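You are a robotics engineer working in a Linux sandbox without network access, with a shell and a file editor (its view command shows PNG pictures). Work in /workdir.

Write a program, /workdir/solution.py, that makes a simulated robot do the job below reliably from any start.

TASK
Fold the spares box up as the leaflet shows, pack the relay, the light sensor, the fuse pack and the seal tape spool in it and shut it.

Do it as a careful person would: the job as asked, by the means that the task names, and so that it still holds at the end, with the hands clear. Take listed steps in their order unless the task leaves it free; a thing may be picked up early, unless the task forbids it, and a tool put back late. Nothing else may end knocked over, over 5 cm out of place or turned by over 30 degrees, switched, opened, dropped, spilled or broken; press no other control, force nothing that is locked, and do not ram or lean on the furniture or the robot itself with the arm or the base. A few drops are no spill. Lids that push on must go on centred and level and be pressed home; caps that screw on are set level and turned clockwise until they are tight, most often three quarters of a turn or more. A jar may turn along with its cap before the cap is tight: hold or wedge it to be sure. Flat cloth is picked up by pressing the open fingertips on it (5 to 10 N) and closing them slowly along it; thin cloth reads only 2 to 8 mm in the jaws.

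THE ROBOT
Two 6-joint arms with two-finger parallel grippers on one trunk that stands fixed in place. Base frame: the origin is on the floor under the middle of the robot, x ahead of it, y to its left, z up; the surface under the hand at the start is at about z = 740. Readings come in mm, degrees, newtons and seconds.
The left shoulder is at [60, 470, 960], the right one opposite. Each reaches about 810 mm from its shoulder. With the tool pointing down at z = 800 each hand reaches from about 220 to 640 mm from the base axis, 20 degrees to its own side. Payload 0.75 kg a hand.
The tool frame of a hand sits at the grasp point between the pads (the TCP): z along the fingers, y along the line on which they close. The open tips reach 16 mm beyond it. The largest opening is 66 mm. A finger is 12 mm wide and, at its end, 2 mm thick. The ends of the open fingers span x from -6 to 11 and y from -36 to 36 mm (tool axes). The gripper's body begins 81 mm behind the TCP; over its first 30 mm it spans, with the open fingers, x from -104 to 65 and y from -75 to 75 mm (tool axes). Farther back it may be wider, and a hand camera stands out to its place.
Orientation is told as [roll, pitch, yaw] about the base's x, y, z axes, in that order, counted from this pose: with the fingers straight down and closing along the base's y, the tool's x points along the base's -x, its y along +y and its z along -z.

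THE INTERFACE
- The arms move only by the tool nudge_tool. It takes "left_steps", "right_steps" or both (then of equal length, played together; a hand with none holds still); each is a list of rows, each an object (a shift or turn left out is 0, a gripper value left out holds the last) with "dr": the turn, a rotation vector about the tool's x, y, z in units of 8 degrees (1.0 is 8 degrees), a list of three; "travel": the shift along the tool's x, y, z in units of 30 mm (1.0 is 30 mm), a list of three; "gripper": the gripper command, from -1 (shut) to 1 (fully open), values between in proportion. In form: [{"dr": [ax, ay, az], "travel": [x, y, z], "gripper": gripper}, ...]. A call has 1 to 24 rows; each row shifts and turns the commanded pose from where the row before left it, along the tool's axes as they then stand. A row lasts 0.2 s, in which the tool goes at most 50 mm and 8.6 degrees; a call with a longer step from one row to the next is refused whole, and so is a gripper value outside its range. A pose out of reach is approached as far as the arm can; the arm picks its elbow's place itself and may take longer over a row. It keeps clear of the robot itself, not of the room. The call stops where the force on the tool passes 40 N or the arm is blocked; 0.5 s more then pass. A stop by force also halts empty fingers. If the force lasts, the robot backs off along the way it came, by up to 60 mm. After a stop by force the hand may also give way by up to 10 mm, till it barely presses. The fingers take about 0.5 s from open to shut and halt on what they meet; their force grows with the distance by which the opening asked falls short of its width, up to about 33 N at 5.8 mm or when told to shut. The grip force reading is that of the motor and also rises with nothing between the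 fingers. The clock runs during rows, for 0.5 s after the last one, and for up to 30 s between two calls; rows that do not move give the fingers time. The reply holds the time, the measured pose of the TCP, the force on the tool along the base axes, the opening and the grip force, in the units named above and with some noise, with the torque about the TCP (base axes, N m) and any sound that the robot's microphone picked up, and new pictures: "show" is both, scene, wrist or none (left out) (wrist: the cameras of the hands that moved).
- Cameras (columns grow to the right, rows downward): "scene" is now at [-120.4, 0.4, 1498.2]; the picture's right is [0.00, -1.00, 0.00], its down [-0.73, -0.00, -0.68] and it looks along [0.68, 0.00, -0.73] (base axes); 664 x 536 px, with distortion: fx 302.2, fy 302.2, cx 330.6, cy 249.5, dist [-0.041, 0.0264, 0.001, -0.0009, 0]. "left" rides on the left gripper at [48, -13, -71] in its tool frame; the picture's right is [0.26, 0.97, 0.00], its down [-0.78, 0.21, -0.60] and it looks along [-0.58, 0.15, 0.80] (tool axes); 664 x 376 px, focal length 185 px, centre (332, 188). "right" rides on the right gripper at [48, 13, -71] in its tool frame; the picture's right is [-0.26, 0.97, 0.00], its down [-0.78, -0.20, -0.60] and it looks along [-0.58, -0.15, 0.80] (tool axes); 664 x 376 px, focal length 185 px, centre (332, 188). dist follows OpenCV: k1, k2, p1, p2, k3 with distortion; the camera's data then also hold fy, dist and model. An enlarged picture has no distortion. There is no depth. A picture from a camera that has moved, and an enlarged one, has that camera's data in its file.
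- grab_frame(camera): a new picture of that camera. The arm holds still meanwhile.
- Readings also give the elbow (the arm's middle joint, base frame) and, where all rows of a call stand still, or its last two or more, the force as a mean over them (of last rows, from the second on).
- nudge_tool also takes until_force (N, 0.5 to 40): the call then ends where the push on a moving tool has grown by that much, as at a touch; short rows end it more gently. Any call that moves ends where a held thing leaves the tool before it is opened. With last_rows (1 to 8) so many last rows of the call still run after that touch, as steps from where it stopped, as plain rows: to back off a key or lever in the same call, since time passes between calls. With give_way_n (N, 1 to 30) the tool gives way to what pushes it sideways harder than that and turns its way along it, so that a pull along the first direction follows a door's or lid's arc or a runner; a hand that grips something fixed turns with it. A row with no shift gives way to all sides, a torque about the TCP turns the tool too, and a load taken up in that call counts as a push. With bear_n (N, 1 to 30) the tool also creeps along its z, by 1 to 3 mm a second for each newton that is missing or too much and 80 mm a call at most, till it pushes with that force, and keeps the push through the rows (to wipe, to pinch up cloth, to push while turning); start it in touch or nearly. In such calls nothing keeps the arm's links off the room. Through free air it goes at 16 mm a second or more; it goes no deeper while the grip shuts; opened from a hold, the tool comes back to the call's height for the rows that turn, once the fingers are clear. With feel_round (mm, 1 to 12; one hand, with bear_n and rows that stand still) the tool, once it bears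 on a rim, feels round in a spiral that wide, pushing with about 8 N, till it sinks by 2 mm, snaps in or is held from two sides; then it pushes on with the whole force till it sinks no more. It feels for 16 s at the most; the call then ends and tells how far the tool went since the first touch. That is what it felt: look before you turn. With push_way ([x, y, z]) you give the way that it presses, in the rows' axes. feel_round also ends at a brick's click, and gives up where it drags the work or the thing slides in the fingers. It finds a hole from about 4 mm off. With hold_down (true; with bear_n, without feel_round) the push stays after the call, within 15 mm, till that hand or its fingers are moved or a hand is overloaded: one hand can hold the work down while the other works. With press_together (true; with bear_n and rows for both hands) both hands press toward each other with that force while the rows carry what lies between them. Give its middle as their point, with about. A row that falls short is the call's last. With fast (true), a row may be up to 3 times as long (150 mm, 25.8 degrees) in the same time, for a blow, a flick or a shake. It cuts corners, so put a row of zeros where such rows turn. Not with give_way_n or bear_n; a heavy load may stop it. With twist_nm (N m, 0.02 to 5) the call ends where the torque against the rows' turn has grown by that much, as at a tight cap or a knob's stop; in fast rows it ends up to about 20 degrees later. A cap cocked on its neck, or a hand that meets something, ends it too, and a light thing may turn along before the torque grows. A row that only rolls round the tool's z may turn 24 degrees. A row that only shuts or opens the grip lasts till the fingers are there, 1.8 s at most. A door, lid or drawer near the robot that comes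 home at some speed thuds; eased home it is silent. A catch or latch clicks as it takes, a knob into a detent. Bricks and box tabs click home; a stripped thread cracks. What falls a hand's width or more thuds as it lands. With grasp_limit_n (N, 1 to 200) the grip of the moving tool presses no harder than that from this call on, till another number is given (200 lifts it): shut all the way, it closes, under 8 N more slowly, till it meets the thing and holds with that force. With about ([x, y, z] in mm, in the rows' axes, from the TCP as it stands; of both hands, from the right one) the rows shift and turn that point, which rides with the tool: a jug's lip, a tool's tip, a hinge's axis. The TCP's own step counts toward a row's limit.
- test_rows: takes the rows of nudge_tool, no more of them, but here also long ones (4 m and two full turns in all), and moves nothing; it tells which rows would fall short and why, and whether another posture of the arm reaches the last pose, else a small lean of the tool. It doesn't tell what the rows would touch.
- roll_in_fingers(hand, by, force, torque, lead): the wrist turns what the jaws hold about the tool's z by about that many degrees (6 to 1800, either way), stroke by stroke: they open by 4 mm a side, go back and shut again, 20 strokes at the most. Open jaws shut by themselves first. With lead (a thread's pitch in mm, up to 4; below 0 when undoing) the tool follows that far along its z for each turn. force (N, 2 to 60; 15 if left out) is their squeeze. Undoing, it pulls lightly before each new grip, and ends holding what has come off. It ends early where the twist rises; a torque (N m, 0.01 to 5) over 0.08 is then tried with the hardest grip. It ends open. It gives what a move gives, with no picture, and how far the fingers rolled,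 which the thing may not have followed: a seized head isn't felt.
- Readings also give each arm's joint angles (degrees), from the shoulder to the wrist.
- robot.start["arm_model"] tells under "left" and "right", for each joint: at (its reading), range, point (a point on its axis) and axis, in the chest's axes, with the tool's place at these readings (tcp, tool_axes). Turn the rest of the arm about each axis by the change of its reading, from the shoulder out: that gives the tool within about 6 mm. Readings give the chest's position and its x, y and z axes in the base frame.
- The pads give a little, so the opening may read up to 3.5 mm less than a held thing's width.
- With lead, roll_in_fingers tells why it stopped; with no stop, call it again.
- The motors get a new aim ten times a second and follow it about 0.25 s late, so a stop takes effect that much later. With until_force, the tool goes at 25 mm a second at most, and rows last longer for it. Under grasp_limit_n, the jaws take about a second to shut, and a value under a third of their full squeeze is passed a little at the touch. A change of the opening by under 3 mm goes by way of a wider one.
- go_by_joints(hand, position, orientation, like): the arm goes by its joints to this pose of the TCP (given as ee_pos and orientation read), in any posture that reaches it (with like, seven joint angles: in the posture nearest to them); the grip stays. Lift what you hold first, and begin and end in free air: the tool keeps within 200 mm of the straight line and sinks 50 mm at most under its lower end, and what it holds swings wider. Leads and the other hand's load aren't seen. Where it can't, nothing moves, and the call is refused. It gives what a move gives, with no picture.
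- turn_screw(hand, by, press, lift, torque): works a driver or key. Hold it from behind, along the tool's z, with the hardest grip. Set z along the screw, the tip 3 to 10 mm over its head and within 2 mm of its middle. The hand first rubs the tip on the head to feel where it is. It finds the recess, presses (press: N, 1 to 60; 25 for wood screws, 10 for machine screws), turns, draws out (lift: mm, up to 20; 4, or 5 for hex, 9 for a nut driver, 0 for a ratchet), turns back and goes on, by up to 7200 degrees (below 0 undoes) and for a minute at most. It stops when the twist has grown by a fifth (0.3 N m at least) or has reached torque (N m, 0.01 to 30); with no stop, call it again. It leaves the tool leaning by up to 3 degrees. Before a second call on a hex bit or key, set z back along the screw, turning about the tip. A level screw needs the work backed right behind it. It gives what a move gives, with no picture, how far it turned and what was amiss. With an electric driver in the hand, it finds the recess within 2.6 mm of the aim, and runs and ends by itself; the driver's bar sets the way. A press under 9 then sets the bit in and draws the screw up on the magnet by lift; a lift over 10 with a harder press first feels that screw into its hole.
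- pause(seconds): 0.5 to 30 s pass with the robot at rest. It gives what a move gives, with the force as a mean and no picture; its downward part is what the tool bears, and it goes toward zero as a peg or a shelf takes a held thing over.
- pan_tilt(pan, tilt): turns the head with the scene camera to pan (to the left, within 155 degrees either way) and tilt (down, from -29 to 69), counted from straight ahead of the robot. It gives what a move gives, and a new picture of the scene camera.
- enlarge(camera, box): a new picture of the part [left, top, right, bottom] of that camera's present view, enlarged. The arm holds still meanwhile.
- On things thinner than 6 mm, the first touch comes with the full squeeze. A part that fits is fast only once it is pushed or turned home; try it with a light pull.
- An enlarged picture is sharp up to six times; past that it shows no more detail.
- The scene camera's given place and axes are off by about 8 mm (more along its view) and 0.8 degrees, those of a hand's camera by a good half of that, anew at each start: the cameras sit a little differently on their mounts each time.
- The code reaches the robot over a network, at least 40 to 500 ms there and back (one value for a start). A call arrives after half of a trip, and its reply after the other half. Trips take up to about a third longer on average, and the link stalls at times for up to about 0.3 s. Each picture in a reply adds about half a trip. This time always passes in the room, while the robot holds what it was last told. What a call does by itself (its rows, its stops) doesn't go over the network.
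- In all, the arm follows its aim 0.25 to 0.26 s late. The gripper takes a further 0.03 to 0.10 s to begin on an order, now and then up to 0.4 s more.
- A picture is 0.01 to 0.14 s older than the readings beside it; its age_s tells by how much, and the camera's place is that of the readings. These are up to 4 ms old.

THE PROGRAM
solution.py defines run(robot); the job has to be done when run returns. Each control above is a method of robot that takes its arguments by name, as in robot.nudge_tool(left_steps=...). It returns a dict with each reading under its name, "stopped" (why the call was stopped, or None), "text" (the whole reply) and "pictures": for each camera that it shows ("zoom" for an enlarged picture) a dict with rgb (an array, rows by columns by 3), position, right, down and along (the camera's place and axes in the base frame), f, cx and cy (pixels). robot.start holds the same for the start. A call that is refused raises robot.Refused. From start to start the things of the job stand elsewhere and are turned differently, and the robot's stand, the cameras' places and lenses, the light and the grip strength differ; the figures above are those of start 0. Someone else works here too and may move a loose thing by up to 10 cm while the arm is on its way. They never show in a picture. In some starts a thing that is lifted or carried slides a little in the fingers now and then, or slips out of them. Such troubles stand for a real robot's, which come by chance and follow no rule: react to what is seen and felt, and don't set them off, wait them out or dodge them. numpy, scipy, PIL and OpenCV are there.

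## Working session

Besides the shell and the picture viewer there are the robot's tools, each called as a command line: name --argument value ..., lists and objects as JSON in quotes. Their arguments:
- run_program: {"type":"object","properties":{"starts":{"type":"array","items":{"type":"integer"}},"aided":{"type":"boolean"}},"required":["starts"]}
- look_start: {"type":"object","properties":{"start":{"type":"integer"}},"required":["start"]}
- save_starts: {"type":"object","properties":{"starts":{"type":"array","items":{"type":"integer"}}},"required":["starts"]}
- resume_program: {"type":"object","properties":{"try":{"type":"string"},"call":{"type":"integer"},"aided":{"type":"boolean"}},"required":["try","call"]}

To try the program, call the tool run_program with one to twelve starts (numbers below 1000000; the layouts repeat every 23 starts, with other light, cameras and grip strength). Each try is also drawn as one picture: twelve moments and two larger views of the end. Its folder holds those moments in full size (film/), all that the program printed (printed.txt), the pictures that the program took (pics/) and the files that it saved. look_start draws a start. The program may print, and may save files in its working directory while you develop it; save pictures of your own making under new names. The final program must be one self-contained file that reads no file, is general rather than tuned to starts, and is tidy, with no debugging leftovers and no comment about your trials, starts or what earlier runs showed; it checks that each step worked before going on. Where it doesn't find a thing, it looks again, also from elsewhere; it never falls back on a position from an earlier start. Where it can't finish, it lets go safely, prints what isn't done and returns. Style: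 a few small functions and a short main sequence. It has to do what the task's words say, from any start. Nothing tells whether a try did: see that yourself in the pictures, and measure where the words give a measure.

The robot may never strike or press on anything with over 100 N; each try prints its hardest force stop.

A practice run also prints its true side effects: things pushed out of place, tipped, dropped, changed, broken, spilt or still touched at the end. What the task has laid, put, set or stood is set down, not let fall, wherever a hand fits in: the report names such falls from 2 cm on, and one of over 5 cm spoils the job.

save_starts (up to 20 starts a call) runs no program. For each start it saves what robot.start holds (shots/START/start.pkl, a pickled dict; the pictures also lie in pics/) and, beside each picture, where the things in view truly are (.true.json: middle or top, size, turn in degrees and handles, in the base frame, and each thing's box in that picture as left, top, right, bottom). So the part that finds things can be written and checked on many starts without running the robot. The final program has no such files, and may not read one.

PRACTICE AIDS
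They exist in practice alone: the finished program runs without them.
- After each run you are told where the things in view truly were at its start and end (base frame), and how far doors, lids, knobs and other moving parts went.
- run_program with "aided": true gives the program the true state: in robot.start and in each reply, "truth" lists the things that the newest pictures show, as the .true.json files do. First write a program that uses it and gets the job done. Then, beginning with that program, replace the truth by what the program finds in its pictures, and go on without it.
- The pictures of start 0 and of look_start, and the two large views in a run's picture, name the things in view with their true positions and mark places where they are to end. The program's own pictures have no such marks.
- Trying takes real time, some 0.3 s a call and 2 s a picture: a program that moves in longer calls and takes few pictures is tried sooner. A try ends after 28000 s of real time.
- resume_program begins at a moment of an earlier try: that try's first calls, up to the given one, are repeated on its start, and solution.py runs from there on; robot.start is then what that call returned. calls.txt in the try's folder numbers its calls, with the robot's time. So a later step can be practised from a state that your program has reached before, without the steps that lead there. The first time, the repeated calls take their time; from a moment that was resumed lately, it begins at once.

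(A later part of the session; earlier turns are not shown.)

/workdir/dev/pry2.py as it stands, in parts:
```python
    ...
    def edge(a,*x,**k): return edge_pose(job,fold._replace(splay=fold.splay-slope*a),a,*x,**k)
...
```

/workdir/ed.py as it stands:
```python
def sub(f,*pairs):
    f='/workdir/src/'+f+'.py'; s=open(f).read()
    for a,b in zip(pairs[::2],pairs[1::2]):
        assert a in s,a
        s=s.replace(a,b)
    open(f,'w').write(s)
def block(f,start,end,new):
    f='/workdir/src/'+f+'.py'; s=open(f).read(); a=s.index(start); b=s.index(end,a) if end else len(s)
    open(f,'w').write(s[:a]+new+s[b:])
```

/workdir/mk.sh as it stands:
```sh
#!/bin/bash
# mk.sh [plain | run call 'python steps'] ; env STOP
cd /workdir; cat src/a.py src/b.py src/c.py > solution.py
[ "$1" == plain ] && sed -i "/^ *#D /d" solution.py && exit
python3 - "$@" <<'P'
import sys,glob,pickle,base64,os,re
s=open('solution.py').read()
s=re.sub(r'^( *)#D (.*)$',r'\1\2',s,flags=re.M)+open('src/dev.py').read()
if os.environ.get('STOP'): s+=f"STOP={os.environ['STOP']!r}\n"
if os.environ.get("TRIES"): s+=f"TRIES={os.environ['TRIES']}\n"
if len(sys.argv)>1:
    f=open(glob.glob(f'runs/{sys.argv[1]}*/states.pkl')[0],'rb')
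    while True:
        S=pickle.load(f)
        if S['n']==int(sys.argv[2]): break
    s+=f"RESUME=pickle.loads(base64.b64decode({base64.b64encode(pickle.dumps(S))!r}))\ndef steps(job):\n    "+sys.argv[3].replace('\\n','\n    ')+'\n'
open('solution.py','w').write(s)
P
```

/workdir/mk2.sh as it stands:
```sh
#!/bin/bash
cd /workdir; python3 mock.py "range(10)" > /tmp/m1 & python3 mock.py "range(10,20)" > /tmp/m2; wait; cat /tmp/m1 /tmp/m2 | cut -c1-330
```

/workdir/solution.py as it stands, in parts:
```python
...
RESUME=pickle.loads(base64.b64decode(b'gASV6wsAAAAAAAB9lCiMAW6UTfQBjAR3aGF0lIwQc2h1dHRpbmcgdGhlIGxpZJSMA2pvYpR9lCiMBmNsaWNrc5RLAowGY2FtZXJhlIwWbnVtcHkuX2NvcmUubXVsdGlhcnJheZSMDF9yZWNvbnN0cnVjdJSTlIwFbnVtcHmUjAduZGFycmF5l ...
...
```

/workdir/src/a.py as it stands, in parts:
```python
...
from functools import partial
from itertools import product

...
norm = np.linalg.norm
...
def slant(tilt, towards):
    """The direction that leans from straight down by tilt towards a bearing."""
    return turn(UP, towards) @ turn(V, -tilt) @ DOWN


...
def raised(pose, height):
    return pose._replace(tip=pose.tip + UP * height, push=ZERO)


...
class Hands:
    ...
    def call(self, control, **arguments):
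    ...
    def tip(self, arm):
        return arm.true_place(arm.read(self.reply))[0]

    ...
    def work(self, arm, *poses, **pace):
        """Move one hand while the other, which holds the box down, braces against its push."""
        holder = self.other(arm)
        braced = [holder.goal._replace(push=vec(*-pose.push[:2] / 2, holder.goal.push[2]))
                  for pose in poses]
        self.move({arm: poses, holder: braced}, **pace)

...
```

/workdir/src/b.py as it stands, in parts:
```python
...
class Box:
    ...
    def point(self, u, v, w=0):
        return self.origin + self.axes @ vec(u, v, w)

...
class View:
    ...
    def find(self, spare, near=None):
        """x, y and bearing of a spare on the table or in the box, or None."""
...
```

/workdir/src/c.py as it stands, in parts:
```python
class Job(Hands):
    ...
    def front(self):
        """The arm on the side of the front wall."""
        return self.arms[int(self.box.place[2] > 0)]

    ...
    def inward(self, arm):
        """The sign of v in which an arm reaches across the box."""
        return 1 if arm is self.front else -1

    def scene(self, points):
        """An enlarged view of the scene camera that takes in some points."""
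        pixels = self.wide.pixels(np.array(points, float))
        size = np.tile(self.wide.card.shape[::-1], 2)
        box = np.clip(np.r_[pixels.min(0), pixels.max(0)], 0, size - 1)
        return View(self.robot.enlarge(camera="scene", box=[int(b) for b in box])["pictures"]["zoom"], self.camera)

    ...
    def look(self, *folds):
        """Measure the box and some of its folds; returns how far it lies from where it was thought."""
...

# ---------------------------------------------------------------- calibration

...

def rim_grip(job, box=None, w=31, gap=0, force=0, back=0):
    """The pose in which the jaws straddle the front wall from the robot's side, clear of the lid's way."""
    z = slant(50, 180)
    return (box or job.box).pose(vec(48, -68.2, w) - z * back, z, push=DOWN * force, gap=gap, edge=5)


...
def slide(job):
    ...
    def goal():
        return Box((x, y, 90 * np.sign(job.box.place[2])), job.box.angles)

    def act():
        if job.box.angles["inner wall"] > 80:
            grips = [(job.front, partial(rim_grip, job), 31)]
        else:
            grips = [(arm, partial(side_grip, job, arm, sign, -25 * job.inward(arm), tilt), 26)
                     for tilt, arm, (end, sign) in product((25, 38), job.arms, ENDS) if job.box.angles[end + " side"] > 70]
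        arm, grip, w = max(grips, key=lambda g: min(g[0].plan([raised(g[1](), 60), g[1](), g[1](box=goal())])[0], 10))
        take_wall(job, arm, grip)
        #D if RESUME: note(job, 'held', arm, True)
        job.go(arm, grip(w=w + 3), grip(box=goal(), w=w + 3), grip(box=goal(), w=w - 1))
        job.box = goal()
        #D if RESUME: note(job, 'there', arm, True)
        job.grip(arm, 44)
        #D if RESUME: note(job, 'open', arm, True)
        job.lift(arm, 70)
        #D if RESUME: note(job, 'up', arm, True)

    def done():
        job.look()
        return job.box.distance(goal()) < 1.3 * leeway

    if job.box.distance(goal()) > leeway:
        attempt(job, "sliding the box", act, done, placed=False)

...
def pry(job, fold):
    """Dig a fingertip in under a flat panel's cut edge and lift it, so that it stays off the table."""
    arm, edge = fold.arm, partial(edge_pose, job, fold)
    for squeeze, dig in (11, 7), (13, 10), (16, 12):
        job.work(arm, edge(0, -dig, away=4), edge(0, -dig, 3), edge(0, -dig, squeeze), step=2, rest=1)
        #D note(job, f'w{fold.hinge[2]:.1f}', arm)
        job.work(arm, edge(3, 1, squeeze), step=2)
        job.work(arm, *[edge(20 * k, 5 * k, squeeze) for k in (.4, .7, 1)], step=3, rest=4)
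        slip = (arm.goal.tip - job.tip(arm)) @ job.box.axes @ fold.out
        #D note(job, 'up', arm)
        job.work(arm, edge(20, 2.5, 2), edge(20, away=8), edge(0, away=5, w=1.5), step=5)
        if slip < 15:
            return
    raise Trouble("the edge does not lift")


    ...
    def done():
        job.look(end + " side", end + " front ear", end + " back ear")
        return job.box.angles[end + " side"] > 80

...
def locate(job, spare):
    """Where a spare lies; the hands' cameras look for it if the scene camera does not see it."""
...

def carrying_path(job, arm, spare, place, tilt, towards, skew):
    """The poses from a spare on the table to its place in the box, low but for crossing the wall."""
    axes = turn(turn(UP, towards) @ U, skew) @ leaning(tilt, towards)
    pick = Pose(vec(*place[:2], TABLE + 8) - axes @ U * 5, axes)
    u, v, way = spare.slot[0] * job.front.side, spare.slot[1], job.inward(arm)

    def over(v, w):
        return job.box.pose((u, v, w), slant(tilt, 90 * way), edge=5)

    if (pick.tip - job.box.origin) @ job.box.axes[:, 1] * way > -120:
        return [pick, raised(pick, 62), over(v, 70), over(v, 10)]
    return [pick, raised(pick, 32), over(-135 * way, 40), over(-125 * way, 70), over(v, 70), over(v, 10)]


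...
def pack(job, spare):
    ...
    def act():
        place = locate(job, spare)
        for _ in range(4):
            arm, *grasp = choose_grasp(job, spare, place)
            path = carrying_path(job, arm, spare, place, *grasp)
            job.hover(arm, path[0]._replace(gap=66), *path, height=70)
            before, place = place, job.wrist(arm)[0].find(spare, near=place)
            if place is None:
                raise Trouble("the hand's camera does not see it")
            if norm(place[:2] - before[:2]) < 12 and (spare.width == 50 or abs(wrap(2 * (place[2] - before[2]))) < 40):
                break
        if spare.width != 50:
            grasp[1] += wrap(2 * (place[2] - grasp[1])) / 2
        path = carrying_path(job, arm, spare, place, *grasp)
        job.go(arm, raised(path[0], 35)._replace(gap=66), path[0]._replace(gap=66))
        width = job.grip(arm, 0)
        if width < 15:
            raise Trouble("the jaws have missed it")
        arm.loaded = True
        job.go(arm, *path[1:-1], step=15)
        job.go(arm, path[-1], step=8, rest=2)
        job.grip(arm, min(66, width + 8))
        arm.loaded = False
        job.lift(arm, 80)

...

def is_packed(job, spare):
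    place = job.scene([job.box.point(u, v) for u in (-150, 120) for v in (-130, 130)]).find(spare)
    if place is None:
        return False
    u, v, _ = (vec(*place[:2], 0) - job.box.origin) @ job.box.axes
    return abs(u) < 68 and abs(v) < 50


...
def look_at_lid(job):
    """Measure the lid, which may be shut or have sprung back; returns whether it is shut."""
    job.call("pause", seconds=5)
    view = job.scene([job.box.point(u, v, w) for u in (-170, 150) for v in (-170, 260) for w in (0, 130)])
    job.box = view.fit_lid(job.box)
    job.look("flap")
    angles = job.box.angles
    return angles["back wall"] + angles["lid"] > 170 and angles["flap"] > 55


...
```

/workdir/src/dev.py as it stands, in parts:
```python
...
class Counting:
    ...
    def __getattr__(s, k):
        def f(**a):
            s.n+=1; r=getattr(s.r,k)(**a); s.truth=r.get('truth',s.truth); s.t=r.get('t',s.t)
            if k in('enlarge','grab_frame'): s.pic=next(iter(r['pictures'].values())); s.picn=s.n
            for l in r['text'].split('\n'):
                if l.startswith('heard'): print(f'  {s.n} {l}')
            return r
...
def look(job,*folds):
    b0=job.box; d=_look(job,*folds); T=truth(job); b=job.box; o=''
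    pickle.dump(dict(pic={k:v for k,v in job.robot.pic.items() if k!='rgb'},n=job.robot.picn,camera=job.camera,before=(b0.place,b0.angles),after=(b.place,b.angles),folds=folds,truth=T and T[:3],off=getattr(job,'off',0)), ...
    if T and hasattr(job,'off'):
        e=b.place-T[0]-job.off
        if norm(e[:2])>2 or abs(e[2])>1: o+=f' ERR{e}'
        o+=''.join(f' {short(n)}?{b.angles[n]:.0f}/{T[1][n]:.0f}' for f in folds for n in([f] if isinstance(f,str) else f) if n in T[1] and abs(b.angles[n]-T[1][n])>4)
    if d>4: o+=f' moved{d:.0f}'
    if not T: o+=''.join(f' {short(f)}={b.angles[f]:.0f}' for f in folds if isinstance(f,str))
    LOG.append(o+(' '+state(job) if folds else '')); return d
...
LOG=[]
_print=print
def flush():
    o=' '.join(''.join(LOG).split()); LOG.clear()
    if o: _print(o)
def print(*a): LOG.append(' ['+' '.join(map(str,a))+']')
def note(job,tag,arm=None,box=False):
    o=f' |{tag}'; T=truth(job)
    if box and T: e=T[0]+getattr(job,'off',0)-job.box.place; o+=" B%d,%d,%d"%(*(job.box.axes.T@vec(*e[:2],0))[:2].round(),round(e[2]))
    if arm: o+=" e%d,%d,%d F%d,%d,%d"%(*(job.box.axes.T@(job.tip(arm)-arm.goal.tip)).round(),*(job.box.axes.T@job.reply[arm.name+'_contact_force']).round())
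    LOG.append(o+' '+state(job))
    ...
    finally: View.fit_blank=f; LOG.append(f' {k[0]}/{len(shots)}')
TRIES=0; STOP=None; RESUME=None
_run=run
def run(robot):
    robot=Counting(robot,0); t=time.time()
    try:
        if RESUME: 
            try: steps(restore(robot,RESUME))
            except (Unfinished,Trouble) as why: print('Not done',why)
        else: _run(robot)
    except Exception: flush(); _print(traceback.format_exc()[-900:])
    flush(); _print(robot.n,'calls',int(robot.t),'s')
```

```bash
cd /workdir && python3 - <<'E'
from ed import *
sub('c','''def rim_grip(job, box=None, w=31, gap=0, force=0, back=0):''','''def rim_grip(job, tilt=50, box=None, w=31, gap=0, force=0, back=0):''',
'z = slant(50, 180)','z = slant(tilt, 180)',
'grips = [(job.front, partial(rim_grip, job), 31)]','grips = [(job.front, partial(rim_grip, job, tilt), 31) for tilt in (35, 42, 50)]',
'''        job.work(arm, *[edge(20 * k, 5 * k, squeeze) for k in (.4, .7, 1)], step=3, rest=4)
        slip = (arm.goal.tip - job.tip(arm)) @ job.box.axes @ fold.out
        #D note(job, 'up', arm)
        job.work(arm, edge(20, 2.5, 2), edge(20, away=8), edge(0, away=5, w=1.5), step=5)
''','''        job.work(arm, *[edge(20 * k, 5 * k, squeeze) for k in (.4, .7, 1)], step=3, rest=2)
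        top = 20 + np.clip(np.degrees((arm.goal.tip - job.tip(arm))[2] / fold.width), 0, 5)
        job.work(arm, edge(top, 5, squeeze), rest=3)
        slip = (arm.goal.tip - job.tip(arm)) @ job.box.axes @ fold.out
        #D note(job, 'up', arm)
        job.work(arm, edge(top, 2.5, 2), edge(top, away=8), edge(0, away=5, w=1.5), step=5)
''',
'''    job.call("pause", seconds=5)
    view = job.scene([job.box.point(u, v, w)''','''    job.call("pause", seconds=12)
    view = job.scene([job.box.point(u, v, w)''',
'''    def done():
        job.look()
        return is_packed(job, spare)

''','''    def done():
        job.look()
        return distance_to_slot(job, spare) < next(leeways)

    leeways = count(18, 5)
''',
'''        place = locate(job, spare)
        for _ in range(4):
''','''        place = locate(job, spare)
        gap = min(66, spare.width + 18) if norm(place[:2] - job.box.place[:2]) < 100 else 66
        for _ in range(4):
''','path[0]._replace(gap=66)','path[0]._replace(gap=gap)','raised(path[0], 35)._replace(gap=66)','raised(path[0], 35)._replace(gap=gap)',
'''    u, v, way = spare.slot[0] * job.front.side, spare.slot[1], job.inward(arm)
''','''    (u, v), way = slot(job, spare), job.inward(arm)
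''',
'''def carrying_path(''','''def slot(job, spare):
    """u and v of a spare's place in the box."""
    return spare.slot[0] * job.front.side, spare.slot[1]


def carrying_path(''')
block('c','def is_packed','# -----------','''def distance_to_slot(job, spare):
    place = job.scene([job.box.point(u, v) for u in (-150, 120) for v in (-130, 130)]).find(spare)
    return np.inf if place is None else norm(place[:2] - job.box.point(*slot(job, spare))[:2])


''')
sub('a','import product','import count, product')
sub('dev','''    if o: _print(o)
def print(*a): LOG.append(' ['+' '.join(map(str,a))+']')''','''    if o: open('log.txt','a').write(o+'\\n')
    if o and RESUME: _print(o)
def print(*a):
    LOG.append(' ['+' '.join(map(str,a))+']')
    if not RESUME: _print(ROBOT[0].n,*a)
ROBOT=[0]''','robot=Counting(robot,0); t','robot=ROBOT[0]=Counting(robot,0); t',
"if l.startswith('heard'): print(f'  {s.n} {l}')","if l.startswith('heard'): (LOG.append if 'click' in l else print)(f' {l}')",
"    if d>4: o+=f' moved{d:.0f}'","    if d>4: o+=f' moved{d:.0f}'\n    if d>35 and hasattr(job,'off'): print('moved',round(d))",
"TRIES=0;","""_dts=distance_to_slot
def distance_to_slot(job,sp): d=_dts(job,sp); LOG.append(f' d{d:.0f}'); return d
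TRIES=0;""")
E
./mk.sh && ./mk2.sh
```

```text
0 372 939 [8, 8] nF30/(0, 10):8@[466. -14.] fK42/(0, -10):8@[405. -14.]
1 371 941 [9, 8] nF30/(0, 10):8@[460. -54.] fF42/(0, 10):8@[405.  15.]
2 370 933 [8, 8] nF30/(0, 10):8@[457.  67.] fF42/(0, 10):8@[405.  15.]
3 380 956 [8, 8] fK42/(0, -10):8@[408. -30.] nF42/(0, 10):8@[430. -15.] ligh25,0 [packing the light sensor: left far [643. 225. 860.]] fuse10,0
4 370 934 [9, 7] nF30/(0, 10):8@[431. -57.] fF42/(0, 10):8@[405.  15.]
5 370 932 [8, 8] nF30/(0, 10):8@[423.  49.] fF42/(0, 10):8@[405.  15.] rela10,0 fuse10,0
6 380 965 [9, 9] fK42/(30, -30):8@[ 439. -125.] nF42/(0, 10):8@[430.  15.] rela10,0
7 377 947 [8, 7] fF42/(0, 10):8@[415. -57.] nF42/(0, 10):8@[430.  15.]
8 369 931 [8, 8] nF30/(0, 10):8@[437.  13.] fF42/(0, 10):8@[405.  15.]
9 370 937 [8, 8] nF30/(0, 10):8@[469.  86.] fF42/(0, 10):8@[405.  15.]
10 376 948 [8, 8] fF42/(0, 10):8@[433. -15.] nF30/(0, 10):8@[430. -19.]
11 367 927 [8, 6] nF30/(0, 10):8@[414.   5.] fF42/(0, 10):8@[405.  15.] ligh20,-8 [packing the light sensor: left far [640. 226. 866.]]
12 378 951 [8, 8] fF42/(0, 10):8@[407.  50.] nF42/(0, 10):8@[430.  15.] rela10,0
13 368 927 [7, 8] nF30/(0, 10):8@[413.  71.] fF42/(0, 10):8@[405.  49.] fuse10,0
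14 370 932 [8, 8] nF42/(0, 10):8@[441.  60.] fF42/(0, 10):8@[405.  15.] rela10,0
15 376 946 [8, 7] fF42/(0, 10):8@[408. -40.] nF42/(0, 10):8@[430.  14.] fuse10,0
16 370 934 [8, 8] nF30/(0, 10):8@[453.  89.] fF42/(0, 10):8@[405.  28.]
17 386 973 [8, 8] fF42/(0, 10):8@[448.  21.] nF30/(0, 10):8@[470.  15.] fuse25,16 [packing the fuse pack: right far [ 667. -215.  818.]]
18 369 932 [9, 6] nF30/(0, 10):8@[ 378. -135.] fF42/(0, 10):8@[405. -50.] rela25,0
19 370 933 [8, 8] nF30/(0, 10):8@[421.  35.] fF42/(0, 10):8@[405.  15.] rela10,0 fuse10,0
```

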